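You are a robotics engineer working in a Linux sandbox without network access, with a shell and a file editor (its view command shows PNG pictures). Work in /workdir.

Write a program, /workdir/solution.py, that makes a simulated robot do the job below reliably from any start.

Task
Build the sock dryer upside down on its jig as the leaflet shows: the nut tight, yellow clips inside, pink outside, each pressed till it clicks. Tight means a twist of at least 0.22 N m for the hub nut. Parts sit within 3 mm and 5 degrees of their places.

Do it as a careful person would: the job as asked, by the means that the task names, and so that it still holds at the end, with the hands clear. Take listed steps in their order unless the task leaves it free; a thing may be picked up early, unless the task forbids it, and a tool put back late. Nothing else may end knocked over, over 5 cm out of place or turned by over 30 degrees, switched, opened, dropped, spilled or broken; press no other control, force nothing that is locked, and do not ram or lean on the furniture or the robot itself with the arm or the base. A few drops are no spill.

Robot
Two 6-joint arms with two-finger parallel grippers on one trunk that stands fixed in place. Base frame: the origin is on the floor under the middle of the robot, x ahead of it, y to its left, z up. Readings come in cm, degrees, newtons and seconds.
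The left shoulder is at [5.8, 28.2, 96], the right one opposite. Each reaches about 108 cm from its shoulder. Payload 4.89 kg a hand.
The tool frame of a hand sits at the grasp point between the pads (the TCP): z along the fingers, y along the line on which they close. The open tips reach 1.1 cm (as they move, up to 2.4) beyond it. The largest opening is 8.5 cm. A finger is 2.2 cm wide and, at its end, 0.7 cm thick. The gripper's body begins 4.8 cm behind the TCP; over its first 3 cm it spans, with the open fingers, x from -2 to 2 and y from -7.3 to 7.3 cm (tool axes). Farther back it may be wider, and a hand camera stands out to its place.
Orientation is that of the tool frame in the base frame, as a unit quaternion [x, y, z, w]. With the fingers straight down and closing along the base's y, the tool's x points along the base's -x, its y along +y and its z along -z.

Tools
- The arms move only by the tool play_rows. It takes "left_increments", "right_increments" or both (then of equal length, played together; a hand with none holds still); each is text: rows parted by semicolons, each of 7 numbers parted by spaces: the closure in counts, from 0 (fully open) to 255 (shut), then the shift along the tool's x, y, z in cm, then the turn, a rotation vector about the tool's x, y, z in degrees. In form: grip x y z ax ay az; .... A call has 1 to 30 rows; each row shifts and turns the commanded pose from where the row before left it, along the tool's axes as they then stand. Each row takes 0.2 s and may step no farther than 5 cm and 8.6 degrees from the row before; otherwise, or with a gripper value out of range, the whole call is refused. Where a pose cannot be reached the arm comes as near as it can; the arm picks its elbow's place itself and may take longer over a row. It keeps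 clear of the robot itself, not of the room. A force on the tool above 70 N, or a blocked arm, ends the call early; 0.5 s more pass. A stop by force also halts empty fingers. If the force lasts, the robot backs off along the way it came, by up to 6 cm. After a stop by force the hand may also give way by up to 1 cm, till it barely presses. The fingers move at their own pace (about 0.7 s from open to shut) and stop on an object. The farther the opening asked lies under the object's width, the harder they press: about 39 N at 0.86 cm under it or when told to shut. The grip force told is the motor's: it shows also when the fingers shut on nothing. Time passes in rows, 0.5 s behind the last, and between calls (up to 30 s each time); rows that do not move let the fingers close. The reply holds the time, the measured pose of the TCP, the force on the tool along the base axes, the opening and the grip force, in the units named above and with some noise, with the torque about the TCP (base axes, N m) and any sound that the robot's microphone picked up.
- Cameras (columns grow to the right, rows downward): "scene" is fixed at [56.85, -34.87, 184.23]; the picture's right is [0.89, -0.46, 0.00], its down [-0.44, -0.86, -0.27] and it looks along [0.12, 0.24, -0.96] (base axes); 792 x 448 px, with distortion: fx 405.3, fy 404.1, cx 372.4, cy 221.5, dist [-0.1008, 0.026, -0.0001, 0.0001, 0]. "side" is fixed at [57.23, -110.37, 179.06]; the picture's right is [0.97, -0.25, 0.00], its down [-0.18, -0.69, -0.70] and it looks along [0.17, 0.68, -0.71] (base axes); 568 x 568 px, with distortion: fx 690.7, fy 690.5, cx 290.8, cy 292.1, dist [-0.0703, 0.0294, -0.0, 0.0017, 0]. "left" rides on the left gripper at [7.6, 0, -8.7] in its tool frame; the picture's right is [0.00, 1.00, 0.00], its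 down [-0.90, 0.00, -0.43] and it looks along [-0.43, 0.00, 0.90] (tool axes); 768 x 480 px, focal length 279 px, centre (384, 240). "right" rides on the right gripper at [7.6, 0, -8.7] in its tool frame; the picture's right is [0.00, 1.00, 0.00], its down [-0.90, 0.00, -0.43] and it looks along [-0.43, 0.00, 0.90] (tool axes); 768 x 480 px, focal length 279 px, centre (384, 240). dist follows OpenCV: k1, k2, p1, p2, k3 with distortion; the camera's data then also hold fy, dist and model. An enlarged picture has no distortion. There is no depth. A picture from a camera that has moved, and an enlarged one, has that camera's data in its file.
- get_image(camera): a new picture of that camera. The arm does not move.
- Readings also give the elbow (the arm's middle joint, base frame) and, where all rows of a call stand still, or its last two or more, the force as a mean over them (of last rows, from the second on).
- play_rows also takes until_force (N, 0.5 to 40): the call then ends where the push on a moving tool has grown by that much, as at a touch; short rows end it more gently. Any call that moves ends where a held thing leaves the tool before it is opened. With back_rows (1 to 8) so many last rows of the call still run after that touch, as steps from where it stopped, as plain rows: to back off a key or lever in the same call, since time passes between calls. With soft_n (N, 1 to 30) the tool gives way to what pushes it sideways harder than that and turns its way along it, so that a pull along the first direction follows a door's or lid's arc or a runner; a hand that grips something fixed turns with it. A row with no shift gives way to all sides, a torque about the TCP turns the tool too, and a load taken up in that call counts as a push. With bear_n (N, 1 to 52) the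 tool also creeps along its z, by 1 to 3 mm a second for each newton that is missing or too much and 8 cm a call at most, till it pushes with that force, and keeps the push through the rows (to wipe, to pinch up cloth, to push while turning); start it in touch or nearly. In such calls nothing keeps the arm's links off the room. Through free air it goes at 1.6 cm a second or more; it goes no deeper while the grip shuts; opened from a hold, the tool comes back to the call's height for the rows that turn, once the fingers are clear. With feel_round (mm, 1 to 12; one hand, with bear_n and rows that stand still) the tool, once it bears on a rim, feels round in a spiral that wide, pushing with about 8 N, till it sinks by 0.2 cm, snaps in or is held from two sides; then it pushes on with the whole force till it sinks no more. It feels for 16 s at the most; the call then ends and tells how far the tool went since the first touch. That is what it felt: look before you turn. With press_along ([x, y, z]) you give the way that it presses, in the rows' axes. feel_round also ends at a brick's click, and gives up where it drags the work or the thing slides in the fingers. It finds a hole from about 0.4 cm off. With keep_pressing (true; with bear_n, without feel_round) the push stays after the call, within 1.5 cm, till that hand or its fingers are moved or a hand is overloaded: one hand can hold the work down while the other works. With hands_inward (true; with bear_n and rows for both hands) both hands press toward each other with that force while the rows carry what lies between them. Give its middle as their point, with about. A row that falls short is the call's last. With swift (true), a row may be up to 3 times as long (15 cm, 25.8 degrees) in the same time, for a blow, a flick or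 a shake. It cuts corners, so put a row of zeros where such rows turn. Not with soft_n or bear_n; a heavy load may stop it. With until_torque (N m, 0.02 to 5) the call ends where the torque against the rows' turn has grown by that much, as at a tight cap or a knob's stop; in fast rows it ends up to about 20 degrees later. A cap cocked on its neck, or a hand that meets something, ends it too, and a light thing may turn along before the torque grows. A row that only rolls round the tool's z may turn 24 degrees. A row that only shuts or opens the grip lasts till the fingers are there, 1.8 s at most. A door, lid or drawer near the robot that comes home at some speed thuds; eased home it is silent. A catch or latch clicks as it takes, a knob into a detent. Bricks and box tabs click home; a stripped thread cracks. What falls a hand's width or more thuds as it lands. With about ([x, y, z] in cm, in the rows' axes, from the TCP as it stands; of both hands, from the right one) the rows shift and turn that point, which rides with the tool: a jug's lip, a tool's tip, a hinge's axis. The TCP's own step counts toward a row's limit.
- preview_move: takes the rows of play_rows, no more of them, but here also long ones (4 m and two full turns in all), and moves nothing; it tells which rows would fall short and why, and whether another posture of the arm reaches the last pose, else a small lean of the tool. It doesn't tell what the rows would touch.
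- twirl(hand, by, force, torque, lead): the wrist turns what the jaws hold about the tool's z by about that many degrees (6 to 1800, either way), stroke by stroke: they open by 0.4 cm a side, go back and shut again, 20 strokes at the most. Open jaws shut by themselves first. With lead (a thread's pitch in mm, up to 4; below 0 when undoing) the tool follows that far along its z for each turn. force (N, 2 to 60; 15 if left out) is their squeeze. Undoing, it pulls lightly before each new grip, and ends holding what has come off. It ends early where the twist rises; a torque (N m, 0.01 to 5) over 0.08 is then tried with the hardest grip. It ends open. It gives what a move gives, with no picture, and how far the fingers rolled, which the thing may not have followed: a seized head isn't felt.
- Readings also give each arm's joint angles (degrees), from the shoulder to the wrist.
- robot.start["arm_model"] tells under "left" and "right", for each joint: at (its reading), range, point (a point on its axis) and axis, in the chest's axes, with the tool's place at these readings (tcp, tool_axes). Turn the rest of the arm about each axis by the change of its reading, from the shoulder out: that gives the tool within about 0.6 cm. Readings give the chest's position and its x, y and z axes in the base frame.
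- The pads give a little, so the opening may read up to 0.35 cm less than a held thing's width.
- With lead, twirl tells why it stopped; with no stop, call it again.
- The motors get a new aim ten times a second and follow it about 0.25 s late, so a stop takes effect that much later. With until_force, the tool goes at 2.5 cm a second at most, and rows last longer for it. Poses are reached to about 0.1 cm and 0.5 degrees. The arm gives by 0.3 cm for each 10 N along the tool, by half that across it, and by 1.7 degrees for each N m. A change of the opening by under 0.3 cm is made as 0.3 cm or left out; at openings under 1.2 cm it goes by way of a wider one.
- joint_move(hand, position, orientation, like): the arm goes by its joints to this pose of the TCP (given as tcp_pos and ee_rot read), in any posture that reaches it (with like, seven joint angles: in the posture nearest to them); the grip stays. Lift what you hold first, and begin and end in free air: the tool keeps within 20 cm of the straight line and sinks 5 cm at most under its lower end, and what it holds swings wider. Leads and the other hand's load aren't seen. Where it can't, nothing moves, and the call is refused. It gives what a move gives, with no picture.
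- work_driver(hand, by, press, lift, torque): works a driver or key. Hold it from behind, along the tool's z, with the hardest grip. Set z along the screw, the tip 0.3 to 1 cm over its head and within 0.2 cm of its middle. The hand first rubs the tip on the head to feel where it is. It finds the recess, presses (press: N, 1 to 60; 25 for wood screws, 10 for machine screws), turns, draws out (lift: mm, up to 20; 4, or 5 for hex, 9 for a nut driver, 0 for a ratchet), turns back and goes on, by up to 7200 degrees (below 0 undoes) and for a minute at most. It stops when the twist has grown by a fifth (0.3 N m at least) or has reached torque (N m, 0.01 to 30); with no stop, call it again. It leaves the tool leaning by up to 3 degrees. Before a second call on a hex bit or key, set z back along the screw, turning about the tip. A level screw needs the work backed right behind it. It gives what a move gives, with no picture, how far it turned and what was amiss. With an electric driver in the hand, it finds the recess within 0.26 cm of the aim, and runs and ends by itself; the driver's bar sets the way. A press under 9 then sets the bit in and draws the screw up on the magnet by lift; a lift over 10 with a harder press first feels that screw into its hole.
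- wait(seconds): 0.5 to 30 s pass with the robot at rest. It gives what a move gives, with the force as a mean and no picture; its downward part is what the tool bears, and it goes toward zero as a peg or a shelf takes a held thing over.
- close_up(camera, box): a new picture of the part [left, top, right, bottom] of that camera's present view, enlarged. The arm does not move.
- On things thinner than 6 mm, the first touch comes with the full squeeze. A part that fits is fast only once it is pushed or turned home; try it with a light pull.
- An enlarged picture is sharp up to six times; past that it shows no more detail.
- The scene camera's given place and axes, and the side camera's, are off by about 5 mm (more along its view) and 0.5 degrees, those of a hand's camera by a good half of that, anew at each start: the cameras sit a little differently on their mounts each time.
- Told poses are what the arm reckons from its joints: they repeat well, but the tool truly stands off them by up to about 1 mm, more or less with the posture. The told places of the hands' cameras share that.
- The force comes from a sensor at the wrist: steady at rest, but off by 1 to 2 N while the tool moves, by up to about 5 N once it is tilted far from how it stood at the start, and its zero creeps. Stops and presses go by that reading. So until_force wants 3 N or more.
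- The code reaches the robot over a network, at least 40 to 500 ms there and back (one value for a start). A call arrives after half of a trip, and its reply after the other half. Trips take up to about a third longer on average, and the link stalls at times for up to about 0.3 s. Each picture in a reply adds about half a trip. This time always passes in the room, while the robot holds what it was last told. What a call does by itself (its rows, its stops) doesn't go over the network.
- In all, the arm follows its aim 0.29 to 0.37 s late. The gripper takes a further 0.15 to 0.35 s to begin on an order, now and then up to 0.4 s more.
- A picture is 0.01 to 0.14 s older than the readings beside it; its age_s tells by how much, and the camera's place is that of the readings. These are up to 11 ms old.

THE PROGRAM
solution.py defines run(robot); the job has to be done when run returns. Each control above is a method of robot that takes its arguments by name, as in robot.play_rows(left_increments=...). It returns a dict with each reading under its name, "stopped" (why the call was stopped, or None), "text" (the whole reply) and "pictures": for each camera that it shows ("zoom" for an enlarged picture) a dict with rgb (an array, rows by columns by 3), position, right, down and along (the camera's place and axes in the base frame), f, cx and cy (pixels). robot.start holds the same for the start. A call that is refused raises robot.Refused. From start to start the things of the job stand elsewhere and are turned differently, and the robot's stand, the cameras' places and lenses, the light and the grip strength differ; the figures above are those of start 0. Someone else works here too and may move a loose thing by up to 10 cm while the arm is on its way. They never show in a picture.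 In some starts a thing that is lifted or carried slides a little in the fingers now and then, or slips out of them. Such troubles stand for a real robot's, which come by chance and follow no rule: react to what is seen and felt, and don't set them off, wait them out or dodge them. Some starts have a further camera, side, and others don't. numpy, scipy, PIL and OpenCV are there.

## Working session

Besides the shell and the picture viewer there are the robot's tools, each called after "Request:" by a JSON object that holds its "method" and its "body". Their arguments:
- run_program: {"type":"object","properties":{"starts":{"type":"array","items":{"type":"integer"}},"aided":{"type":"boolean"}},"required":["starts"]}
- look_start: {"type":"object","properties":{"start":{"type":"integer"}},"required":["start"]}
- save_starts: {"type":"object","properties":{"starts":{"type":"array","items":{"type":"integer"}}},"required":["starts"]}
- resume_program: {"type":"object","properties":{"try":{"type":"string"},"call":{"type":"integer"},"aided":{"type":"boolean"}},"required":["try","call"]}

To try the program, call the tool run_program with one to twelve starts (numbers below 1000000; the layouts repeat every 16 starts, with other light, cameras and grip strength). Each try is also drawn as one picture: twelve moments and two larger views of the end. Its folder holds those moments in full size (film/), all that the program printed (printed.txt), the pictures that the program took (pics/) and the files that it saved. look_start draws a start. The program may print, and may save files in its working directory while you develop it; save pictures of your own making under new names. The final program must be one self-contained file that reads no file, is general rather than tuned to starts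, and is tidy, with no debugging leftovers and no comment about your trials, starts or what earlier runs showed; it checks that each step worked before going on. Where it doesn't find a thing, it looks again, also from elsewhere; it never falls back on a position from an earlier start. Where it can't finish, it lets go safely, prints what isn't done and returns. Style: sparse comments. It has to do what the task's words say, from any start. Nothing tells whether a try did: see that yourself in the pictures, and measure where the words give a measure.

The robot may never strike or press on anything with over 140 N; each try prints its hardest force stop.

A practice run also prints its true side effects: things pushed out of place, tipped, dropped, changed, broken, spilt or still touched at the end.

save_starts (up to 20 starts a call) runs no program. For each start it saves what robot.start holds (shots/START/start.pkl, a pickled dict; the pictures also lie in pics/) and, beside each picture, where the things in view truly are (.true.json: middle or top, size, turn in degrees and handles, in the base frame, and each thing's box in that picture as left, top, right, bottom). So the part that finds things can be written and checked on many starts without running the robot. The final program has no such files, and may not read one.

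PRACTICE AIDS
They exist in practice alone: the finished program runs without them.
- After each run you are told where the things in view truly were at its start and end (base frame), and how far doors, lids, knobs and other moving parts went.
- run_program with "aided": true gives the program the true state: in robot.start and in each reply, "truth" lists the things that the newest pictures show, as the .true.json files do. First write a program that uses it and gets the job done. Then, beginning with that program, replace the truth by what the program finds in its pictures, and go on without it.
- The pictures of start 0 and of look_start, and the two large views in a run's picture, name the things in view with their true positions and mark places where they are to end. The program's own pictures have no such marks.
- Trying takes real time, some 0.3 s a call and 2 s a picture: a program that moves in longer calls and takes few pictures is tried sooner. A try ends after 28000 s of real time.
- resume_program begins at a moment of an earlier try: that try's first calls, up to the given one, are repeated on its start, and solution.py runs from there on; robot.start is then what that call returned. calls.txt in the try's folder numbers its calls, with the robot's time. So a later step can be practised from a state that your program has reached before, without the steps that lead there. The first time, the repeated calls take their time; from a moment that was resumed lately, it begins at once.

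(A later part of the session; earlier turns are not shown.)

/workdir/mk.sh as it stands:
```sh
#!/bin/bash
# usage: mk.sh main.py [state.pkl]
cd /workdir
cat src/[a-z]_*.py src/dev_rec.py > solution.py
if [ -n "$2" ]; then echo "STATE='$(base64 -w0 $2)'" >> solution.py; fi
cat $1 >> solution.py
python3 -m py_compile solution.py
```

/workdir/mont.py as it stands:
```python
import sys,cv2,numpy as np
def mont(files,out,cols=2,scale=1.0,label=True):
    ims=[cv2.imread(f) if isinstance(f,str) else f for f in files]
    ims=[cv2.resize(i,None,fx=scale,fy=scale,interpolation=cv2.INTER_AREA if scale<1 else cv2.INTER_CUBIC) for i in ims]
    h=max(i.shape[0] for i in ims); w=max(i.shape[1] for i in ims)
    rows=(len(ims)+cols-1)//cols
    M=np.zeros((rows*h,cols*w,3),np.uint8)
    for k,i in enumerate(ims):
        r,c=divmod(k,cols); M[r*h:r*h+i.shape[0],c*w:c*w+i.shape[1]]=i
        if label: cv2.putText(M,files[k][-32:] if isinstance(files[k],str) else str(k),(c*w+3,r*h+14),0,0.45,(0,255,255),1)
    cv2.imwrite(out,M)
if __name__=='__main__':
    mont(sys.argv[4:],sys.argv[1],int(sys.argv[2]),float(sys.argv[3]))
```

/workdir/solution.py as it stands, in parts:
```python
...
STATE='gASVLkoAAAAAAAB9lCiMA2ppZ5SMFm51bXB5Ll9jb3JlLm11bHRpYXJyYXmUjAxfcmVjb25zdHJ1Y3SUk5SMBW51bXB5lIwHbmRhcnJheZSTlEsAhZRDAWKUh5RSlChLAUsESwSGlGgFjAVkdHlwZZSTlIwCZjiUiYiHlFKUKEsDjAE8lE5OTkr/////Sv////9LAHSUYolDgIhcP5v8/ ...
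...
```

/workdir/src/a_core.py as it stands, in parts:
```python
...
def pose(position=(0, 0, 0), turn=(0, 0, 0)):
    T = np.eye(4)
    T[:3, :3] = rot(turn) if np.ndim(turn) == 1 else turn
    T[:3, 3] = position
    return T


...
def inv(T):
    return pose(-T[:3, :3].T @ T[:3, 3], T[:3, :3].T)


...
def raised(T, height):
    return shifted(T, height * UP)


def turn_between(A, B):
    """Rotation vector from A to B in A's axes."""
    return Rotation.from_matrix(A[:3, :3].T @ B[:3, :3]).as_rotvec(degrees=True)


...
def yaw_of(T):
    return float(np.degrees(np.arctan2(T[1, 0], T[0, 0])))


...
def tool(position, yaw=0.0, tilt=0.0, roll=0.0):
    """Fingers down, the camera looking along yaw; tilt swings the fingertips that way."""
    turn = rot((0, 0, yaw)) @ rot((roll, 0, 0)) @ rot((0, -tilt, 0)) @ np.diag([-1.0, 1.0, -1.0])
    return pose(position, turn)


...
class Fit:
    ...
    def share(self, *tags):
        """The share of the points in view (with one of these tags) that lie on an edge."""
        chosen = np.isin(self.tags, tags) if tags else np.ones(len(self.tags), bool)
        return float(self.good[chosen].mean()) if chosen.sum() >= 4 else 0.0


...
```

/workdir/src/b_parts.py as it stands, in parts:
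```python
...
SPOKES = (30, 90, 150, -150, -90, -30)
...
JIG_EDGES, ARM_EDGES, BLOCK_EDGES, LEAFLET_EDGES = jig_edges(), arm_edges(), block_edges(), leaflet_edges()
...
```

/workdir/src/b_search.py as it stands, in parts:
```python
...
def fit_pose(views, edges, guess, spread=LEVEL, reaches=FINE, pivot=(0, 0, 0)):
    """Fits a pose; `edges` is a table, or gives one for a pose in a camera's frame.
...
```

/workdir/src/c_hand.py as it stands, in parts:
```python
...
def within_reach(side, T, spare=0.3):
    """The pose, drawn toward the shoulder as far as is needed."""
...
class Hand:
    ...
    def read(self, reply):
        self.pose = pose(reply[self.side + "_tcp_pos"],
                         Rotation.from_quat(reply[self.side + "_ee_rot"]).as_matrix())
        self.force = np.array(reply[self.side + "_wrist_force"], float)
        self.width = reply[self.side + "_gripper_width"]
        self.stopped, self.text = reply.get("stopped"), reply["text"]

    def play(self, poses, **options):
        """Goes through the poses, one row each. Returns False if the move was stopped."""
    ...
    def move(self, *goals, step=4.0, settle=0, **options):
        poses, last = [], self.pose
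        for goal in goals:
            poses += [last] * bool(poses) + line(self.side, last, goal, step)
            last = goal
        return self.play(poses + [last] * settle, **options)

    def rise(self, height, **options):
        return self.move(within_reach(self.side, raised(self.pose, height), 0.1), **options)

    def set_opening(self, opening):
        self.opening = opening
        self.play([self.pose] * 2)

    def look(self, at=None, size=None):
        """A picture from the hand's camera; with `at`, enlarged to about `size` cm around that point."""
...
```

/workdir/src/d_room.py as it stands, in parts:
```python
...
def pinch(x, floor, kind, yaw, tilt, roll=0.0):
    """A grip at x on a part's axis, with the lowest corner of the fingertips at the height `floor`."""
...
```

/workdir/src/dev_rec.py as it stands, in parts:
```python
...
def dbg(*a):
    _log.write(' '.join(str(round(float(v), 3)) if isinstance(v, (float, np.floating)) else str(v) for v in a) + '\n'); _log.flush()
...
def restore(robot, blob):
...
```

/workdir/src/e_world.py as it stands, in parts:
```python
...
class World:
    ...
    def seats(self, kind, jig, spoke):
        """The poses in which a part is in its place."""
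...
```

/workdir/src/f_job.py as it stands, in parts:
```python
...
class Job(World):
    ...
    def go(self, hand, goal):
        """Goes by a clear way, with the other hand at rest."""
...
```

```bash
cd /workdir && cat src/f_job.py src/dev_rec.py; cat src/t1.py t1.py 2>/dev/null; cat last.sh
```

```text
# ---------------------------------------------------------------- the job

NUT_TORQUE, NUT_PITCH = 0.35, 2.0
PRESS_LIMIT = 55.0


class Job(World):
    def __init__(self, robot):
        super().__init__()
        self.robot = robot
        self.hands = [Hand(robot, "left"), Hand(robot, "right")]
        self.scene_shift = np.eye(4)

    # ---- moving

    def go(self, hand, goal):
        """Goes by a clear way, with the other hand at rest."""
        for other in self.hands:
            if other is not hand:
                self.park(other)
        balls = hand_balls(max(hand.opening, hand.width))
        if hand.part:
            balls = np.vstack([balls, placed(hand.held, hand.part.balls())])
        if not hand.move(*self.room(hand.part).route(hand.side, hand.pose, goal, balls), settle=1):
            raise Trouble(f"the {hand.side} hand was stopped on its way ({hand.stopped})")

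    def park(self, hand):
        if distance(hand.pose, hand.rest) > 1:
            stops = [hand.rest] if self.jig is None else \
                self.room(hand.part).route(hand.side, hand.pose, hand.rest, hand_balls(hand.width), 2.5)
            hand.move(*stops)

    def nearest_hand(self, point):
        return self.hands[int(point[1] < 0)]

    def look_at(self, hand, point, size):
        """Brings the hand's camera over a point, as far as the arm reaches, and takes a picture."""
        yaw = np.degrees(np.arctan2(point[1] - hand.sign * SHOULDER_Y, point[0] - SHOULDER_X))
        room = self.room()
        for tilt, away in ((0, 15), (15, 15), (30, 15), (40, 20), (45, 28), (50, 38)):
            T = tool((0, 0, 0), yaw, tilt)
            T = shifted(T, point - apply(T, (3.4, 0, away)))
            if reaches(hand.side, T) and room.clearance(hand.side, T, hand_balls(hand.width)) > 2:
                self.go(hand, T)
                return hand.look(point, size)
        raise Trouble("no place to look from")

    # ---- finding things

    def scene(self):
        for hand in self.hands:
            self.park(hand)
        view = View(self.robot.get_image(camera="scene")["pictures"]["scene"])
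        view.camera = self.scene_shift @ view.told
        return view

    def find_fixtures(self):
        view = self.scene()
        jigs = search_jig(view)
        if not jigs:
            raise Trouble("the jig isn't in sight")
        seen, _ = fit_pose([view], JIG_EDGES, jigs[0], reaches=COARSE)
        self.jig = seen
        fits = [fit_pose([view], LEAFLET_EDGES, place, reaches=(2, 1, 0.6, 0.3)) for place in search_leaflet(view)
                if distance(place, self.jig) < 55]
        leaflet, fit = max(fits, key=lambda entry: entry[1].share(), default=(None, None))
        self.leaflet = leaflet if fit and fit.share() > 0.55 else None
        for hand in self.hands:
            self.calibrate(hand)
        self.jig = self.hands[0].jig
        self.scene_shift = self.jig @ inv(seen)
        if self.leaflet is not None:
            self.leaflet = self.scene_shift @ self.leaflet
        view.camera = self.scene_shift @ view.told
        fits = [fit_pose([view], BLOCK_EDGES, place, reaches=COARSE) for place in search_blocks(view)
                if distance(place, self.jig) > PLATE_HALF]
        self.blocks = [place for place, fit in fits if fit.share() > 0.4]
        dbg("fixtures", self.jig[:3, 3], self.leaflet is not None and (self.leaflet[:2, 3], yaw_of(self.leaflet)), [(b[:2, 3], yaw_of(b)) for b in self.blocks])
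        self.list_parts(view)

    def calibrate(self, hand):
        """Finds how the hand's camera sits, and where the jig is for this hand, from four sides."""
        hub, views = self.jig[:3, 3], []
        over = hub + (-3, 4 * hand.sign, 16)
        for T in (tool(over, 100 * hand.sign), tool(over), tool(over, -100 * hand.sign),
                  tool(hub + (3, -2 * hand.sign, 13), -25 * hand.sign, 25)):
            self.go(hand, within_reach(hand.side, T))
            views.append(hand.look())
        items = [(view, JIG_EDGES, lambda x, view=view: inv(view.told @ pose(x[:3], x[3:6])) @ self.jig @ flat(x[6], x[7], 0, x[8]))
                 for view in views]
        fit = Fit(items, np.zeros(9), [0.4] * 6 + [2, 2, 3], (2.5, 1.2, 0.6, 0.3, 0.15, 0.08))
        dbg("calib", fit.x, fit.share(), fit.share(OUTLINE), fit.share(SLOT), fit.share(PIN))
        if fit.share() < 0.5:
            raise Trouble("the jig doesn't look as it should")
        hand.correction = pose(fit.x[:3], fit.x[3:6])
        hand.jig = self.jig @ flat(fit.x[6], fit.x[7], 0, fit.x[8])

    def on_leaflet(self, view, point):
        if self.leaflet is None:
            return False
        board = inv(self.leaflet @ pose(turn=(0, LEAFLET_LEAN, 0)))
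        eye, at = apply(board, [view.camera[:3, 3], point])
        _, y, z = eye + (at - eye) * eye[0] / (eye[0] - at[0])
        return at[0] > 0 and abs(y) < LEAFLET_HALF and 0 < z < LEAFLET_LENGTH

    def list_parts(self, view):
        """Lists anew what lies loose, the likeliest first."""
        self.parts = [part for part in self.parts if part.spoke is not None]
        found = []
        for score, place in search_arms(view):
            place, fit = fit_pose([view], ARM_EDGES, place, reaches=COARSE[1:])
            found.append((score + fit.share(OUTLINE, END), Part("arm", place)))
        for score, place in search_nuts(view)[:12]:
            place, fit = fit_pose([view], part_edges("nut"), place, reaches=COARSE[:3])
            found.append((2 * fit.share(FLANGE), Part("nut", place)))
        for place in self.holes():
            colours = view.sample(view.project(apply(place, [(0, 0, z) for z in (2.5, 3.5, 4.5, 5.5)])))
            found += [(1 + tint(colours, kind).mean(), Part(kind, place)) for kind in SOCKET_AT]
        for score, part in sorted(found, key=lambda entry: -entry[0]):
            taken = any(other.kind == part.kind and np.linalg.norm(other.middle() - part.middle()) < 1.2 + 2 * (other.spoke is not None)
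                        for other in self.parts)
            if score > 1.25 and not taken and not self.on_leaflet(view, part.middle()):
                self.parts.append(part)
                dbg("  listed", part.kind, part.middle(), yaw_of(part.pose), score)

    def locate(self, part):
        """Looks at a loose part from close by. Returns the hand that looked."""
        hand = self.nearest_hand(part.middle())
        view = self.look_at(hand, part.middle(), 24)
        region = dict(middle=part.middle(), half=(14, 14))
        if part.kind == "arm":
            guesses = [place @ flat(ARM_MIDDLE, 0, 0, turn) @ flat(-ARM_MIDDLE, 0, 0)
                       for _, place in search_arms(view, **region) for turn in (0, 180)]
        else:
            guesses = [place for _, place in search_nuts(view, **region)]
        fits = [fit_pose([view], part_edges(part.kind), place, reaches=COARSE[1:] + (0.08,)) for place in guesses
                if np.linalg.norm(Part(part.kind, place).middle() - part.middle()) < 2.5]
        place, fit = max(fits, key=lambda entry: entry[1].share(), default=(None, None))
        dbg("locate", part.kind, [(p[:2, 3], yaw_of(p), [round(f.share(t), 2) for t in (0, OUTLINE, END, HOLE, BORE)]) for p, f in fits])
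        if not fit or fit.share() < 0.5:
            self.parts.remove(part)
            raise Trouble(f"the {part.kind} isn't where it was")
        part.pose = place
        return hand

    def measure(self, hand, part, reaches=FINE):
        """Makes sure of a standing part from where the hand is."""
        view = hand.look(part.middle(), 14 if part.kind == "arm" else 9)
        place, fit = fit_pose([view], part_edges(part.kind, PEG), part.pose, reaches=reaches)
        dbg("measure", part.kind, fit.x, fit.share(), len(fit.good), truth_of(self.robot, part.kind, place))
        if fit.share() < 0.45:
            raise Trouble(f"the {part.kind} isn't where it was")
        part.pose = place

    def measure_held(self, hand, views):
        """Finds how the part sits in the fingers."""
        part = hand.part
        pivot = apply(inv(hand.held), (0, 0, finger_reach(hand.width) - 0.6))
        spread = {"arm": (0.4, 0.06, 0.1, 1.5, 3, 0.7), "nut": (0.3, 0.3, 0.05, 1, 1, 0.05)}.get(part.kind, (0.1, 0.06, 0.06, 0.3, 2, 0.5))
        place, fit = fit_pose(views, part_edges(part.kind), hand.pose @ hand.held, spread, pivot=pivot)
        dbg("held", part.kind, fit.x, fit.share(), len(fit.good), truth_of(self.robot, part.kind, place))
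        if fit.share() < 0.4:
            raise Trouble(f"the {part.kind} isn't in the hand as it should be")
        hand.held = inv(hand.pose) @ place

    # ---- picking up and putting down

    def goals(self, kind, hand, spokes):
        return [(seat, spoke) for spoke in spokes for seat in self.seats(kind, hand.jig, spoke)]

    def plan(self, parts, spokes):
        """The part, hand and grip for the plainest move into place, or else to a stand from which there is one."""
        def choose(parts, goals_for):
            options = []
            for part in parts:
                for hand in self.hands:
                    cost, grip, goal = best_grip(self.room(part), hand.side, part, goals_for(hand))
                    options.append((cost + 1.5 * (distance(hand.pose, hand.rest) < 1), part, hand, grip, goal))
            return min(options, key=lambda option: option[0])

        kind = parts[0].kind
        cost, *choice = choose(parts, lambda hand: self.goals(kind, hand, spokes))
        if cost == np.inf:
            stands = self.useful_stands(parts[0], spokes)
            cost, *choice = choose(parts[:1], lambda hand: stands)
        dbg("plan", kind, cost, choice[1].side, choice[2] is not None and (choice[2][:3, 3], choice[2][:3, 0], choice[2][:3, 2], choice[3][0][:3, 3], choice[3][1]))
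        if cost == np.inf:
            raise Trouble(f"no grip for the {kind}")
        return choice

    def useful_stands(self, part, spokes):
        room, found = self.room(part), []
        for place in sorted(self.stands(part), key=lambda place: distance(place, part.pose)):
            moved = Part(part.kind, place)
            if any(best_grip(room, hand.side, moved, self.goals(part.kind, hand, spokes), 6)[0] < 6 for hand in self.hands):
                found.append((place, None))
            if len(found) == 16:
                break
        return found

    def pick(self, hand, part, grip):
        hover = HOVER[part.kind]
        hand.opening = OPENING[part.kind]
        self.go(hand, raised(part.pose @ grip, hover))
        self.measure(hand, part, (0.8,) + FINE)
        hand.move(raised(part.pose @ grip, hover - 0.5))
        hand.move(part.pose @ grip, until_force=5)
        if distance(hand.pose, part.pose @ grip) > 0.35:
            raise Trouble(f"the fingers met something by the {part.kind}")
        self.measure(hand, part)
        hand.set_opening(SHUT)
        if abs(hand.width - HELD_WIDTH[part.kind]) > 0.4:
            raise Trouble(f"the fingers missed the {part.kind}")
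        hand.part, hand.held = part, inv(hand.pose) @ part.pose
        hand.held[1, 3] -= apply(hand.held, (grip[0, 3] * (part.kind == "arm"), 0, 0.7))[1]
        hand.rise(1.5, step=0.75)
        self.measure_held(hand, [hand.look(apply(hand.pose @ hand.held, (3, 0, 0) if part.kind == "arm" else (0, 0, 2)), 12)])

    def release(self, hand):
        part = hand.part
        part.pose = hand.pose @ hand.held
        hand.part = None
        hand.set_opening(OPENING[part.kind])
        hand.rise(HOVER[part.kind], step=1.5, settle=1)

    def offset(self, hand, place):
        """How far the held part is from a place, along the base axes."""
        return (hand.pose @ hand.held)[:3, 3] - place[:3, 3]

    def put_down(self, hand, place):
        part = hand.part
        self.go(hand, raised(place, 2) @ inv(hand.held))
        hand.move(raised(place, -0.1) @ inv(hand.held), until_force=4)
        self.release(hand)
        part.pose = place

    def lower_into(self, hand, seat, rim, depth):
        """Lowers the held part past a rim to a depth (both heights over its seat), feeling for the way if need be."""
        for height in (rim + 0.5, rim + 0.25):
            hand.move(raised(seat, height) @ inv(hand.held), settle=1)
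        dbg("off", self.offset(hand, seat))
        hand.move(raised(seat, -0.15) @ inv(hand.held), step=0.2, until_force=4)
        dbg("off", self.offset(hand, seat))
        if self.offset(hand, seat)[2] > depth:
            hand.play([hand.pose] * 2, bear_n=8, feel_round=4, press_along=(-hand.pose[2, :3]).round(3).tolist())
            dbg("off", self.offset(hand, seat))
        return self.offset(hand, seat)[2] <= depth

    def measure_jig(self, hand, views):
        jig, fit = fit_pose(views, JIG_EDGES, hand.jig, (0.2, 0.2, 0.02, 0.05, 0.05, 0.3))
        dbg("jig", fit.x, [round(fit.share(t), 2) for t in (OUTLINE, RIB, SLOT, PIN)])
        return jig

    def seat_arm(self, hand, spoke):
        part = hand.part
        seat = self.seats("arm", hand.jig, spoke)[0]
        self.go(hand, raised(seat, 2.6) @ inv(hand.held))
        views = [hand.look(), hand.look(apply(seat, (0.5, 0, 1.5)), 8)]
        self.measure_held(hand, views)
        jig = self.measure_jig(hand, views)
        seat = self.seats("arm", jig, spoke)[0]
        if not self.lower_into(hand, seat, HUB_TOP - RIB_TOP, 0.25):
            raise Trouble("the arm doesn't go onto its pin")
        self.release(hand)
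        part.pose = seat
        self.measure(hand, part)
        dbg("seated", (inv(seat) @ part.pose)[:3, 3], turn_between(seat, part.pose))
        part.pose = self.jig @ inv(jig) @ part.pose
        part.spoke = spoke

    def add_arm(self):
        spokes = [spoke for spoke in SPOKES if spoke not in self.built("arm")]
        arms = self.loose("arm")[:len(spokes)]
        if not arms:
            raise Trouble("no arm in sight")
        part = min(arms, key=lambda arm: (arm.middle()[1] > 0, arm.middle()[0]))
        self.locate(part)
        part, hand, grip, (place, spoke) = self.plan([part], spokes)
        self.pick(hand, part, grip)
        if spoke is None:
            self.put_down(hand, place)
        else:
            self.seat_arm(hand, spoke)

    def add_nut(self):
        if not self.loose("nut"):
            raise Trouble("no nut in sight")
        part = self.loose("nut")[0]
        self.locate(part)
        part, hand, grip, (place, spoke) = self.plan([part], [0])
        self.pick(hand, part, grip)
        if spoke is None:
            self.put_down(hand, place)
            return
        self.go(hand, raised(place, 2.8) @ inv(hand.held))
        views = [hand.look(), hand.look(apply(place, (0, 0, 2)), 10)]
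        self.measure_held(hand, views)
        place = self.measure_jig(hand, views) @ inv(hand.jig) @ place
        self.nut_seat = place
        checkpoint(self)
        raise SystemExit

import pickle, time, traceback
np.set_printoptions(suppress=True, linewidth=200, precision=3)
_log = open('log.txt', 'w')
def dbg(*a):
    _log.write(' '.join(str(round(float(v), 3)) if isinstance(v, (float, np.floating)) else str(v) for v in a) + '\n'); _log.flush()
class Rec:
    def __init__(s, robot):
        s._r = robot; s.start = robot.start; s.Refused = robot.Refused; s.log = []; s.n = 0
    def __getattr__(s, n):
        f = getattr(s._r, n)
        def g(**k):
            r = f(**k); s.n += 1
            s.log.append((n, k, {a: b for a, b in r.items()}))
            if 'truth' in r: s.truth = r['truth']
            extra = [l for l in r['text'].split('\n') if not l.startswith(('left_', 'right_', 'chest', 't: ', 'taken', 'truth')) and 'joints allow' not in l and 'times; it has' not in l]
            h = 'left' if 'left_increments' in k or k.get('hand') == 'left' else 'right'
            if 't' in r:
                dbg('   #%d' % s.n, n[:5], h[0], 't', r['t'], r[h + '_tcp_pos'], 'F', r[h + '_wrist_force'], 'M', r[h + '_ft_torque'], 'w', r[h + '_gripper_width'], r[h + '_grasp_force'], {a: b for a, b in k.items() if 'incr' not in a and a != 'hand'} or '', extra or '')
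            else: dbg('   #%d' % s.n, n, k.get('camera'))
            return r
        return g
    def save(s): pickle.dump((s.start, s.log), open('log.pkl', 'wb'))
def truth_of(robot, kind, T):
    tr = getattr(robot, '__dict__', {}).get('truth')
    if not tr: return ''
    things = tr['things'] if isinstance(tr, dict) else tr
    mid = Part(kind, T).middle()
    c = [x for x in things if kind in x['name']]
    if not c: return 'T:none'
    x = min(c, key=lambda x: np.linalg.norm(mid - x['centre']))
    return 'T:est-true %s yaw %.1f tilt %.1f/%s' % ((mid - x['centre']).round(2), wrap(2 * (yaw_of(T) - x['yaw'])) / 2, lean_of(T), x['tilt'])
def checkpoint(job):
    import copy
    r = job.robot; job.robot = None
    for h in job.hands: h.robot = None
    d = {k: v for k, v in job.__dict__.items() if k not in ('hands', 'parts')}
    d['parts'] = [dict(p.__dict__) for p in job.parts]
    d['hands'] = [{**h.__dict__, 'part': job.parts.index(h.part) if h.part else None} for h in job.hands]
    pickle.dump(d, open('state_%d.pkl' % r.n, 'wb'))
    job.robot = r
    for h in job.hands: h.robot = r
    dbg('checkpoint', r.n)
def restore(robot, blob):
    import base64
    d = pickle.loads(base64.b64decode(blob)); job = Job.__new__(Job); job.__dict__.update(d); job.robot = robot
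    job.parts = []
    for x in d['parts']:
        p = Part.__new__(Part); p.__dict__.update(x); job.parts.append(p)
    job.hands = []
    for x in d['hands']:
        h = Hand.__new__(Hand); h.__dict__.update(x); h.robot = robot; h.part = None if x['part'] is None else job.parts[x['part']]; job.hands.append(h)
    return job
def run(robot):
    robot = Rec(robot)
    try: main(robot)
    except Exception: dbg(traceback.format_exc()); print(traceback.format_exc()[-300:])
    robot.save()
def main(robot):
    job=Job(robot)
    job.find_fixtures();checkpoint(job)
    while True:
        try: (job.add_arm if len(job.built('arm'))<6 else job.add_nut)();checkpoint(job)
        except SystemExit: return
        except Trouble as e:
            dbg('TROUBLE',e)
            if any(h.part for h in job.hands) or robot.n>300: return
            for h in job.hands:
                if h.pose[2,3]<82: h.set_opening(2.8);h.rise(4)
            job.list_parts(job.scene())
#!/bin/bash
cd /workdir; cut -c1-${1:-200} $(ls -d runs/* | tail -1)/log.txt; python3 - <<'F'
from dev import *
from mont import mont
P=pics()
if P: mont([np.ascontiguousarray(p['rgb'][...,::-1]) for p in list(P.values())[-9:]],'v/a.png',3,.6,label=False)
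F
```

```bash
cd /workdir && cat t2.py; ls runs; head -5 runs/014_start0/calls.txt; tail -8 runs/014_start0/calls.txt; cat runs/014_start0/log.txt | cut -c1-260 | head -60; cat dev.py mont.py
```

```text
def yaws(job,h,tag):
    job.go(h,tool(h.jig[:3,3]+[5,0,20]))
    v=h.look();o=[]
    for sp in SPOKES:
        seat=job.seats('arm',h.jig,sp)[0]
        T,f=fit_pose([v],ARM_EDGES,seat,(.05,.05,.02,.05,.05,4),(1.,.5,.25,.12));o.append('%.1f(%.1f)'%(turn_between(seat,T)[2],f.share()))
    dbg('yaws',tag,*o)
def main(robot):
    job=restore(robot,STATE);h=job.hands[0];h.read(robot.start)
    job.hands[1].read(robot.start)
    yaws(job,h,'before')
    for sp in (90,-150):
        seat=job.seats('arm',h.jig,sp)[0];G=seat@pinch(9.7,.3,'arm',180 if sp<0 else 0,0)
        h.opening=3.6;job.go(h,raised(G,3));h.move(raised(G,2.5));h.move(G,until_force=5)
        h.set_opening(2.);h.set_opening(1.5);h.set_opening(0);h.set_opening(3);h.rise(4)
        yaws(job,h,'after')
    G=job.nut_seat@inv(h.held)
    h.opening=5.2;job.go(h,raised(G,4));h.move(raised(G,3));h.move(G,until_force=5)
    h.set_opening(0)
    for k in range(30):
        h.play([h.pose@pose(turn=(0,0,2.5))]);dbg('yaw',yaw_of(h.pose))
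        if 'heard' in h.text: break
    h.set_opening(5.2);h.rise(8);yaws(job,h,'up')
002_start0
003_start4
004_start0
005_start4
006_start4
007_start4
009_start0
009_start1
010_start1
011_start0
012_start0
012_start1
012_start3
012_start9
013_start9
014_start0
015_start0
1 2.0 s play_rows
2 4.6 s play_rows
3 4.7 s get_image
4 10.8 s play_rows
5 11.0 s get_image
210 541.9 s play_rows
211 543.2 s play_rows
212 544.2 s play_rows
213 545.3 s play_rows
214 545.5 s get_image
215 547.4 s play_rows
216 548.6 s play_rows
217 548.9 s get_image
   #1 get_image left
yaws before 0.6(0.3) 1.8(0.5) -0.3(0.6) 0.6(0.8) 0.6(0.6) 1.0(0.8)
   #2 play_ l t 351.9 [78.27, -9.08, 81.65] F [-0.4, -0.4, 0.0] M [0.08, -0.04, 0.02] w 3.55 38.1  
   #3 play_ l t 353.2 [78.13, -9.12, 81.23] F [-0.1, -0.8, 0.4] M [0.13, -0.02, 0.01] w 3.55 38.8  
   #4 play_ l t 354.7 [78.16, -9.05, 80.98] F [1.1, -1.3, 0.3] M [0.16, -0.05, 0.02] w 3.55 38.7 {'until_force': 4} ["stopped in row 4 (left hand): the force on the tool changed by as much as was asked; the commanded pose now lies on the row's line, as far alo
[0.069 0.    1.302]
   #5 twirl l t 400.3 [78.29, -8.99, 80.64] F [-0.2, -0.8, -0.1] M [0.14, -0.01, -0.01] w 5.21 0.1 {'by': 690, 'lead': 2, 'torque': 0.25, 'force': 15} ['fingers rolled: 690.0', 'strokes: 5']
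[78.29 -8.99 80.64] 118.151
   #6 play_ l t 405.2 [78.12, -9.09, 80.46] F [0.0, -1.0, -0.2] M [0.14, 0.0, -0.02] w 5.21 0.2 {'until_force': 5} 
   #7 get_image left
yaws 0 0.0(0.0) 2.2(0.3) -0.7(0.1) 0.6(0.7) -0.1(0.6) 0.3(0.7)
   #8 twirl l t 452.0 [78.3, -9.03, 80.27] F [0.1, -1.3, 0.6] M [0.21, 0.04, 0.0] w 5.21 0.0 {'by': 690, 'lead': 2, 'torque': 0.25, 'force': 15} ['fingers rolled: 690.0', 'strokes: 5']
[78.3  -9.03 80.27] 117.996
   #9 play_ l t 457.0 [78.06, -9.08, 80.06] F [-0.3, -1.1, 0.5] M [0.18, 0.0, -0.02] w 5.21 0.0 {'until_force': 5} 
   #10 get_image left
yaws 1 -0.2(0.1) 2.0(0.3) -0.9(0.2) 0.5(0.7) -0.3(0.7) 0.2(0.7)
   #11 twirl l t 503.5 [78.26, -9.07, 79.83] F [-0.3, -1.1, 0.5] M [0.18, -0.01, 0.0] w 5.21 0.1 {'by': 690, 'lead': 2, 'torque': 0.25, 'force': 15} ['fingers rolled: 690.0', 'strokes: 5']
[78.26 -9.07 79.83] 118.152
   #12 play_ l t 508.4 [78.08, -8.94, 79.82] F [-0.3, -1.1, -0.1] M [0.17, -0.03, -0.01] w 5.21 0.0 {'until_force': 5} 
   #13 get_image left
yaws 2 -0.0(0.0) 1.8(0.3) -0.7(0.1) 1.0(0.7) -0.3(0.6) -0.0(0.7)
   #14 twirl l t 525.8 [78.19, -8.93, 79.82] F [-0.6, -1.4, 0.4] M [0.22, -0.06, 0.0] w 5.21 0.0 {'by': 90, 'lead': 2, 'torque': 0.25, 'force': 15} ['fingers rolled: 61.0', 'strokes: 3', 'stopped: the twist at the wrist rose to the torque asked for']
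[78.19 -8.93 79.82] 178.396
   #15 play_ l t 529.0 [78.21, -9.02, 79.73] F [-0.8, -1.0, 0.1] M [0.18, -0.1, 0.01] w 5.21 0.1 {'until_force': 5} 
   #16 get_image left
yaws 3 -0.4(0.0) 4.0(0.3) 0.0(0.2) 2.6(0.7) 0.8(0.6) 0.8(0.7)
   #17 play_ l t 532.0 [78.21, -9.02, 79.75] F [2.3, -3.2, 0.3] M [0.19, -0.16, 0.0] w 3.55 38.8  
   #18 play_ l t 533.1 [78.19, -9.03, 79.76] F [3.3, -3.9, 0.3] M [0.18, -0.06, 0.1] w 3.55 38.7  
yaw -93.241
   #19 play_ l t 534.2 [78.2, -9.04, 79.75] F [0.3, -2.1, 0.3] M [0.25, -0.05, 0.12] w 3.55 38.4  
yaw -94.62
   #20 play_ l t 535.3 [78.21, -9.03, 79.74] F [0.5, -2.3, 0.0] M [0.31, -0.02, 0.17] w 3.55 38.8  
yaw -96.486
   #21 play_ l t 536.4 [78.2, -9.02, 79.75] F [3.0, -3.8, 0.5] M [0.3, -0.04, 0.18] w 3.55 38.3  
yaw -97.704
   #22 play_ l t 537.5 [78.23, -8.99, 79.74] F [1.4, -1.0, 0.5] M [0.22, 0.0, 0.19] w 3.55 38.7  
yaw -98.922
   #23 play_ l t 538.6 [78.22, -8.98, 79.74] F [3.7, -0.7, 0.4] M [0.22, -0.05, 0.29] w 3.55 38.3  
yaw -100.551
   #24 play_ l t 539.7 [78.22, -8.98, 79.74] F [0.7, 1.6, 0.6] M [0.13, -0.09, 0.36] w 3.55 38.7  
yaw -101.929
   #25 play_ l t 540.8 [78.23, -8.99, 79.74] F [1.6, 0.9, 0.3] M [0.16, -0.13, 0.41] w 3.55 38.8  
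yaw -103.236
   #26 play_ l t 541.9 [78.22, -8.99, 79.74] F [1.2, 0.5, 0.5] M [0.22, -0.03, 0.47] w 3.55 38.6  
yaw -104.633
   #27 play_ l t 543.2 [78.21, -9.03, 79.74] F [0.9, 1.0, 0.7] M [0.21, -0.07, 0.49] w 3.55 38.4  
yaw -106.009
   #28 play_ l t 544.2 [78.21, -9.01, 79.74] F [0.8, -0.7, 0.6] M [0.17, -0.22, 0.5] w 3.55 38.6  
yaw -107.499
   #29 play_ l t 545.3 [78.21, -9.01, 79.74] F [-0.6, -0.8, 0.9] M [0.14, -0.03, 0.55] w 3.55 38.4  
yaw -108.965
   #30 get_image left
yaws tight 1.7(0.2) 2.3(0.2) -0.2(0.8) 1.3(0.7) -0.7(0.6) -0.4(0.8)
   #31 play_ l t 547.4 [78.21, -9.01, 79.74] F [-0.3, -1.3, 0.1] M [0.19, -0.03, 0.01] w 5.21 0.1  
   #32 play_ l t 548.6 [78.17, -8.98, 87.74] F [-0.7, -1.3, -0.2] M [0.22, -0.09, -0.03] w 5.21 0.1  
   #33 get_image left
yaws up 1.1(0.4) 3.2(0.4) 0.1(0.8) 1.6(0.7) -0.5(0.6) -0.2(0.7)
checkpoint 33
import pickle,sys,glob
import numpy as np,cv2
def load(*names):
    g={}
    for n in names: exec(compile(open(f'/workdir/src/{n}.py').read(),n,'exec'),g)
    return g
def draw(fit,k=None,x=None,zoom=1,crop=None):
    from types import SimpleNamespace
    ims={};o=0
    for (view,edges,place),(pts,found,normal) in zip(fit.items,fit.matches):
        if id(view) not in ims: ims[id(view)]=cv2.resize(np.ascontiguousarray(view.rgb[...,::-1].astype('u1')),None,fx=zoom,fy=zoom,interpolation=cv2.INTER_CUBIC)
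        im=ims[id(view)];T=place(fit.x);uv=view.pixels(pts@T[:3,:3].T+T[:3,3])
        for i,p in enumerate(uv):
            c=(0,255,0) if fit.good[o+i] else (0,0,255)
            cv2.circle(im,tuple(np.round(((p+.5)*zoom-.5)*16).astype(int)),16,c,-1,cv2.LINE_AA,4)
        o+=len(uv)
    return list(ims.values())
np.set_printoptions(suppress=True,linewidth=160)
def shapefit(G,mk,model,names,x,spread,fixed=(),its=4,reach=(.15,.08)):
    Fit,find_edges,apply=G['Fit'],G['find_edges'],G['apply']
    x0=np.array(x,float);x=x0.copy();spread=np.array(spread,float);names=dict(names)
    for it in range(its):
        E0=model(**names);items=mk(E0);rc=reach[min(it,len(reach)-1)]
        rows=[find_edges(v,p(x),E0,rc) for v,_,p in items]
        def err(x,E): return np.concatenate([np.sum((v.pixels(apply(p(x),E[r[0],:3]))-r[1])*r[2],1) for (v,_,p),r in zip(items,rows)])
        sc=np.concatenate([v.focal[0]/apply(p(x),E0[r[0],:3])[:,2] for (v,_,p),r in zip(items,rows)])
        for k in range(4):
            E=model(**names);e0=err(x,E)
            J=[(err(x+1e-3*u,E)-e0)/1e-3 for u in np.eye(len(x))]+[(err(x,model(**{**names,n:names[n]+1e-5}))-e0)/1e-5 for n in names]
            lim=np.maximum(.6,sc*rc*.6**(k+1))
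            J=np.array(J).T;w=np.concatenate([r[3]>5 for r in rows])/(1+(e0/lim)**2)**2/np.maximum(lim,1)**2*4
            pr=np.r_[spread**-2,[1e10 if n in fixed else 1 for n in names]]
            d=-np.linalg.solve(J.T@(J*w[:,None])+np.diag(pr),J.T@(w*e0)+np.r_[(x-x0)/spread**2,np.zeros(len(names))]);x=x+d[:len(x)]
            for n,dd in zip(names,d[len(x):]):names[n]+=dd
    f=Fit(mk(model(**names)),x,spread,(.06,))
    return x,{k:round(float(v),3) for k,v in names.items()},f
def lastrun(): return sorted(glob.glob('/workdir/runs/*'))[-1]
def pics(run=None):
    start,log=pickle.load(open((run or lastrun())+'/log.pkl','rb'))
    return {i+1:list(r['pictures'].values())[0] for i,(n,k,r) in enumerate(log) if r.get('pictures')}
import sys,cv2,numpy as np
def mont(files,out,cols=2,scale=1.0,label=True):
    ims=[cv2.imread(f) if isinstance(f,str) else f for f in files]
    ims=[cv2.resize(i,None,fx=scale,fy=scale,interpolation=cv2.INTER_AREA if scale<1 else cv2.INTER_CUBIC) for i in ims]
    h=max(i.shape[0] for i in ims); w=max(i.shape[1] for i in ims)
    rows=(len(ims)+cols-1)//cols
    M=np.zeros((rows*h,cols*w,3),np.uint8)
    for k,i in enumerate(ims):
        r,c=divmod(k,cols); M[r*h:r*h+i.shape[0],c*w:c*w+i.shape[1]]=i
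        if label: cv2.putText(M,files[k][-32:] if isinstance(files[k],str) else str(k),(c*w+3,r*h+14),0,0.45,(0,255,255),1)
    cv2.imwrite(out,M)
if __name__=='__main__':
    mont(sys.argv[4:],sys.argv[1],int(sys.argv[2]),float(sys.argv[3]))
```

View /workdir/start0/pics/000_scene.png

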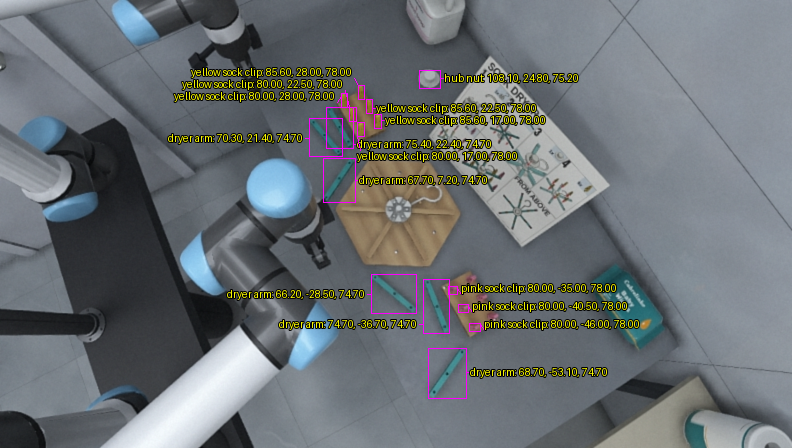

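```bash
cd /workdir && ls runs/014_start0 && cat > t2.py <<'F'
def yaws(job,h,tag):
    job.go(h,within_reach(h.side,tool(h.jig[:3,3]+[-3,3,19],-30,12)))
    v=h.look();o=[]
    for sp in SPOKES:
        seat=job.seats('arm',h.jig,sp)[0]
        T,f=fit_pose([v],ARM_EDGES,seat,(.05,.05,.02,.05,.05,4),(1.,.5,.25,.12));o.append('%.1f(%.1f)'%(turn_between(seat,T)[2],f.share()))
    dbg('yaws',tag,*o)
def main(robot):
    job=restore(robot,STATE);h=job.hands[0];h.read(robot.start)
    job.hands[1].read(robot.start)
    yaws(job,h,'before')
    for sp in (90,-150):
        seat=job.seats('arm',h.jig,sp)[0];G=seat@pinch(9.7,.3,'arm',180 if sp<0 else 0,0)
        h.opening=3.6;job.go(h,raised(G,3));h.move(raised(G,2.5));h.move(G,until_force=5)
        h.set_opening(2.);h.set_opening(1.5);h.set_opening(0);h.set_opening(3);h.rise(4)
        yaws(job,h,'after')
    G=job.nut_seat@inv(h.held)
    h.opening=5.2;job.go(h,raised(G,4));h.move(raised(G,3));h.move(G,until_force=5)
    h.set_opening(0)
    for k in range(30):
        h.play([h.pose@pose(turn=(0,0,2.5))]);dbg('yaw',yaw_of(h.pose))
        if 'heard' in h.text: break
    h.set_opening(5.2);h.rise(8);yaws(job,h,'up')
F
./mk.sh t2.py runs/014_start0/state_33.pkl
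```

```text
calls.txt
film
film.png
log.pkl
log.txt
pics
printed.txt
solution.py
state_33.pkl
```

Request:
{"method": "resume_program", "body": {"try": "runs/014_start0", "call": 217, "aided": true}}

```text
start 0: the program ran to its end; ended at 644 s after 60 calls; force stops 0; side effects: none; picture: runs/016_start0/film.png
truly, at the start (base frame, cm): dryer arm middle [75.4, 22.4, 74.7], turned -89.0 degrees; dryer arm middle [66.2, -28.5, 74.7], turned -68.0 degrees; dryer arm middle [67.7, 7.2, 74.7], turned 31.0 degrees; dryer arm middle [68.7, -53.1, 74.7], turned -155.0 degrees; dryer arm middle [70.3, 21.4, 74.7], turned 101.0 degrees; dryer arm middle [74.7, -36.7, 74.7], turned -98.0 degrees; hub nut middle [108.1, 24.8, 75.2], turned 168.0 degrees; yellow sock clip middle [80.0, 28.0, 78.0], turned -90.0 degrees; yellow sock clip middle [80.0, 22.5, 78.0], turned -90.0 degrees; yellow sock clip middle [80.0, 17.0, 78.0], turned -90.0 degrees; yellow sock clip middle [85.6, 28.0, 78.0], turned -90.0 degrees; yellow sock clip middle [85.6, 22.5, 78.0], turned -90.0 degrees; yellow sock clip middle [85.6, 17.0, 78.0], turned -90.0 degrees; pink sock clip middle [80.0, -35.0, 78.0], turned -90.0 degrees; pink sock clip middle [80.0, -40.5, 78.0], turned -90.0 degrees; pink sock clip middle [80.0, -46.0, 78.0], turned -90.0 degrees
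truly, at the end (base frame, cm): dryer arm middle [85.9, -13.4, 76.3], turned -30.0 degrees; dryer arm middle [70.7, -13.4, 76.3], turned -149.0 degrees; dryer arm middle [78.2, -0.2, 76.3], turned 92.0 degrees; dryer arm middle [86.0, -4.6, 76.3], turned 30.0 degrees; dryer arm middle [70.8, -4.4, 76.3], turned 149.0 degrees; dryer arm middle [78.1, -17.7, 76.3], turned -92.0 degrees; hub nut middle [78.3, -8.9, 78.0], turned 119.0 degrees; yellow sock clip middle [80.0, 28.0, 78.0], turned -90.0 degrees; yellow sock clip middle [80.0, 22.5, 78.0], turned -90.0 degrees; yellow sock clip middle [80.0, 17.0, 78.0], turned -90.0 degrees; yellow sock clip middle [85.6, 28.0, 78.0], turned -90.0 degrees; yellow sock clip middle [85.6, 22.5, 78.0], turned -90.0 degrees; yellow sock clip middle [85.6, 17.0, 78.0], turned -90.0 degrees; pink sock clip middle [80.0, -35.0, 78.0], turned -90.0 degrees; pink sock clip middle [80.0, -40.5, 78.0], turned -90.0 degrees; pink sock clip middle [80.0, -46.0, 78.0], turned -90.0 degrees
```

```bash
cd /workdir; cut -c1-210 runs/016_start0/log.txt
```

```text
   #1 play_ l t 553.2 [75.07, -6.01, 93.07] F [0.6, -2.1, -0.1] M [0.29, 0.11, 0.04] w 5.21 0.1  
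   #2 get_image left
yaws before 0.9(0.8) 3.3(0.7) 0.1(0.7) 1.7(0.8) -0.4(0.8) -0.2(0.7)
   #3 play_ l t 558.5 [78.27, 3.08, 81.29] F [-0.7, -1.5, 0.4] M [0.24, -0.08, -0.01] w 3.59 0.0  
   #4 play_ l t 559.6 [78.12, 3.03, 80.8] F [-0.5, -1.5, 0.3] M [0.24, -0.07, 0.0] w 3.59 0.1  
   #5 play_ l t 561.5 [78.07, 2.98, 78.34] F [-0.1, -1.7, 0.4] M [0.26, 0.01, 0.0] w 3.59 0.2 {'until_force': 5} 
   #6 play_ l t 563.1 [78.05, 2.98, 78.34] F [-0.7, -1.2, 0.4] M [0.22, 0.01, 0.01] w 1.99 0.2  
   #7 play_ l t 564.6 [77.98, 2.96, 78.34] F [-3.6, -0.8, 0.9] M [0.24, 0.05, 0.02] w 1.56 1.8  
   #8 play_ l t 566.5 [78.06, 2.99, 78.33] F [-1.2, -1.5, 0.7] M [0.23, 0.1, 0.33] w 1.44 38.7  
   #9 play_ l t 568.2 [78.06, 2.99, 78.34] F [-0.5, -1.4, 0.2] M [0.2, -0.06, -0.01] w 3.0 0.1  
   #10 play_ l t 569.4 [78.06, 3.01, 82.26] F [-0.8, -1.8, -0.1] M [0.28, -0.1, -0.02] w 3.0 0.0  
   #11 play_ l t 574.3 [75.1, -5.99, 93.09] F [0.3, -1.4, 0.4] M [0.23, 0.06, 0.0] w 3.0 0.0  
   #12 get_image left
yaws after 1.0(0.7) 1.9(0.7) 0.1(0.7) 1.8(0.8) -0.4(0.8) -0.0(0.7)
   #13 play_ l t 578.2 [67.73, -14.98, 81.31] F [-0.4, -1.6, 0.8] M [0.24, -0.02, 0.01] w 3.59 0.1  
   #14 play_ l t 579.2 [67.76, -14.96, 80.8] F [-0.3, -1.1, 0.8] M [0.16, -0.04, 0.02] w 3.59 0.1  
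   #15 play_ l t 581.3 [67.79, -15.0, 78.31] F [-0.7, -1.4, 0.5] M [0.23, -0.08, -0.02] w 3.59 0.0 {'until_force': 5} 
   #16 play_ l t 583.0 [67.79, -15.0, 78.31] F [-0.5, -1.5, 0.6] M [0.24, -0.05, -0.02] w 1.99 0.1  
   #17 play_ l t 584.8 [67.79, -15.07, 78.34] F [0.3, -3.7, 0.4] M [0.17, -0.09, 0.02] w 1.52 1.4  
   #18 play_ l t 586.6 [67.8, -15.1, 78.34] F [0.1, -3.3, 0.4] M [0.17, -0.1, 0.09] w 1.41 39.3  
   #19 play_ l t 588.3 [67.72, -15.04, 78.33] F [-0.6, -1.7, 0.3] M [0.28, -0.08, 0.0] w 3.0 0.1  
   #20 play_ l t 589.4 [67.72, -15.06, 82.3] F [-0.1, -1.5, 0.1] M [0.24, 0.01, -0.01] w 3.0 0.1  
   #21 play_ l t 592.9 [75.2, -5.94, 93.03] F [0.3, -2.1, -0.5] M [0.3, 0.01, 0.06] w 3.0 0.1  
   #22 get_image left
yaws after 1.0(0.8) 1.8(0.7) 0.1(0.8) 1.2(0.8) -0.4(0.8) -0.1(0.7)
   #23 play_ l t 598.2 [78.09, -9.04, 83.67] F [-0.3, -1.0, 0.2] M [0.18, -0.03, -0.01] w 5.21 0.0  
   #24 play_ l t 599.2 [78.1, -9.04, 82.71] F [-0.2, -1.8, 0.7] M [0.3, -0.01, 0.03] w 5.21 0.0  
   #25 play_ l t 601.4 [78.09, -9.09, 79.62] F [0.0, -1.3, 0.7] M [0.22, 0.03, 0.02] w 5.21 0.0 {'until_force': 5} 
   #26 play_ l t 603.8 [78.19, -9.14, 79.69] F [3.6, -2.1, 0.3] M [0.28, -0.05, 0.01] w 3.51 38.4  
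   #27 play_ l t 604.9 [78.2, -9.1, 79.69] F [3.0, -2.8, 0.8] M [0.16, -0.05, 0.63] w 3.51 38.6  
yaw -93.241
   #28 play_ l t 606.0 [78.2, -9.05, 79.69] F [3.2, -0.8, 0.0] M [0.2, -0.06, 0.72] w 3.51 38.4  
yaw -95.514
   #29 play_ l t 607.1 [78.2, -9.03, 79.7] F [4.0, -1.6, 0.0] M [0.25, -0.03, 0.77] w 3.55 37.9  
yaw -97.704
   #30 play_ l t 608.2 [78.21, -8.94, 79.68] F [3.2, -0.8, -0.1] M [0.27, -0.11, 0.58] w 3.55 38.9  
yaw -100.712
   #31 play_ l t 609.3 [78.21, -8.93, 79.68] F [4.2, 0.5, 0.5] M [0.23, -0.12, 0.63] w 3.55 38.3  
yaw -102.984
   #32 play_ l t 610.4 [78.2, -8.96, 79.67] F [4.5, 0.0, 0.1] M [0.18, -0.01, 0.77] w 3.55 38.7  
yaw -105.275
   #33 play_ l t 611.5 [78.19, -8.97, 79.67] F [4.3, -0.1, 0.5] M [0.2, -0.1, 0.5] w 3.55 38.3  
yaw -108.392
   #34 play_ l t 612.7 [78.16, -9.05, 79.66] F [2.6, -0.6, 0.1] M [0.15, -0.25, 0.45] w 3.55 38.4  
yaw -110.936
   #35 play_ l t 613.8 [78.16, -9.03, 79.66] F [3.6, -1.2, 0.1] M [0.24, -0.06, 0.59] w 3.55 38.3  
yaw -112.842
   #36 play_ l t 614.9 [78.16, -9.01, 79.66] F [3.7, -1.3, -0.3] M [0.26, -0.03, 0.69] w 3.51 38.2  
yaw -115.479
   #37 play_ l t 615.9 [78.15, -9.0, 79.66] F [3.3, -1.3, -0.1] M [0.22, -0.09, 0.78] w 3.51 38.3  
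yaw -117.581
   #38 play_ l t 617.0 [78.16, -9.0, 79.66] F [2.7, -1.1, 0.2] M [0.17, -0.2, 0.82] w 3.51 37.7  
yaw -120.155
   #39 play_ l t 618.1 [78.15, -9.0, 79.66] F [3.1, -1.7, 0.4] M [0.26, -0.16, 0.62] w 3.55 38.7  
yaw -123.127
   #40 play_ l t 619.2 [78.11, -9.08, 79.67] F [0.1, -1.2, 0.2] M [0.33, -0.05, 0.56] w 3.55 38.3  
yaw -125.897
   #41 play_ l t 620.3 [78.09, -9.09, 79.66] F [-0.6, -1.4, 0.4] M [0.24, 0.02, 0.52] w 3.55 38.8  
yaw -128.561
   #42 play_ l t 621.5 [78.09, -9.08, 79.66] F [-0.6, -1.6, 0.4] M [0.29, -0.02, 0.44] w 3.55 38.3  
yaw -130.818
   #43 play_ l t 622.6 [78.09, -9.07, 79.66] F [-0.8, -1.5, 0.3] M [0.22, -0.04, 0.39] w 3.55 38.1  
yaw -133.482
   #44 play_ l t 623.7 [78.09, -9.06, 79.66] F [-0.7, -1.2, 0.2] M [0.25, -0.03, 0.52] w 3.55 37.6  
yaw -135.589
   #45 play_ l t 624.8 [78.04, -9.08, 79.67] F [-1.0, -1.4, 0.0] M [0.28, -0.05, 0.63] w 3.51 36.9  
yaw -138.163
   #46 play_ l t 625.9 [78.05, -9.06, 79.67] F [-0.5, -1.3, 0.0] M [0.29, -0.08, 0.8] w 3.51 37.5  
yaw -140.268
   #47 play_ l t 627.0 [78.05, -9.05, 79.67] F [-1.2, -0.7, 0.3] M [0.2, -0.07, 0.91] w 3.51 38.7  
yaw -142.804
   #48 play_ l t 628.1 [78.05, -9.03, 79.67] F [-0.5, -1.3, 0.1] M [0.22, -0.05, 0.66] w 3.55 38.9  
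yaw -145.811
   #49 play_ l t 629.2 [78.04, -9.03, 79.67] F [-0.8, -1.7, 0.2] M [0.3, -0.05, 0.63] w 3.55 39.0  
yaw -148.204
   #50 play_ l t 630.3 [77.97, -9.06, 79.64] F [-3.6, 1.2, 0.9] M [0.2, 0.04, 0.58] w 3.55 38.8  
yaw -150.927
   #51 play_ l t 631.5 [77.97, -9.05, 79.64] F [-3.8, 1.1, 0.6] M [0.31, -0.02, 0.55] w 3.55 38.5  
yaw -153.177
   #52 play_ l t 632.5 [77.99, -9.03, 79.64] F [-3.3, 1.5, 0.6] M [0.26, 0.03, 0.48] w 3.55 38.5  
yaw -156.098
   #53 play_ l t 633.6 [78.05, -9.02, 79.63] F [-3.6, 2.0, -0.3] M [0.18, -0.05, 0.5] w 3.55 38.5  
yaw -158.436
   #54 play_ l t 634.7 [77.99, -9.04, 79.66] F [-4.5, 2.6, 1.1] M [0.16, -0.03, 0.58] w 3.51 38.2  
yaw -161.0
   #55 play_ l t 635.9 [78.02, -9.01, 79.66] F [-3.1, 1.8, 0.4] M [0.2, -0.02, 0.64] w 3.51 37.5  
yaw -162.978
   #56 play_ l t 636.9 [77.98, -9.01, 79.66] F [-5.5, 2.0, 0.9] M [0.2, -0.07, 0.91] w 3.51 37.5  
yaw -165.408
   #57 play_ l t 639.1 [77.97, -9.01, 79.66] F [-0.2, -1.1, -0.1] M [0.19, -0.04, -0.01] w 5.21 0.0  
   #58 play_ l t 640.4 [78.06, -9.05, 87.64] F [-0.4, -1.6, -0.3] M [0.27, -0.05, -0.02] w 5.21 0.0  
   #59 play_ l t 643.3 [75.13, -5.96, 92.98] F [0.5, -2.3, 0.3] M [0.32, 0.11, 0.06] w 5.17 0.2  
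   #60 get_image left
yaws up -0.0(0.8) 1.7(0.7) -0.7(0.7) 1.1(0.8) -1.5(0.8) -0.2(0.7)
```

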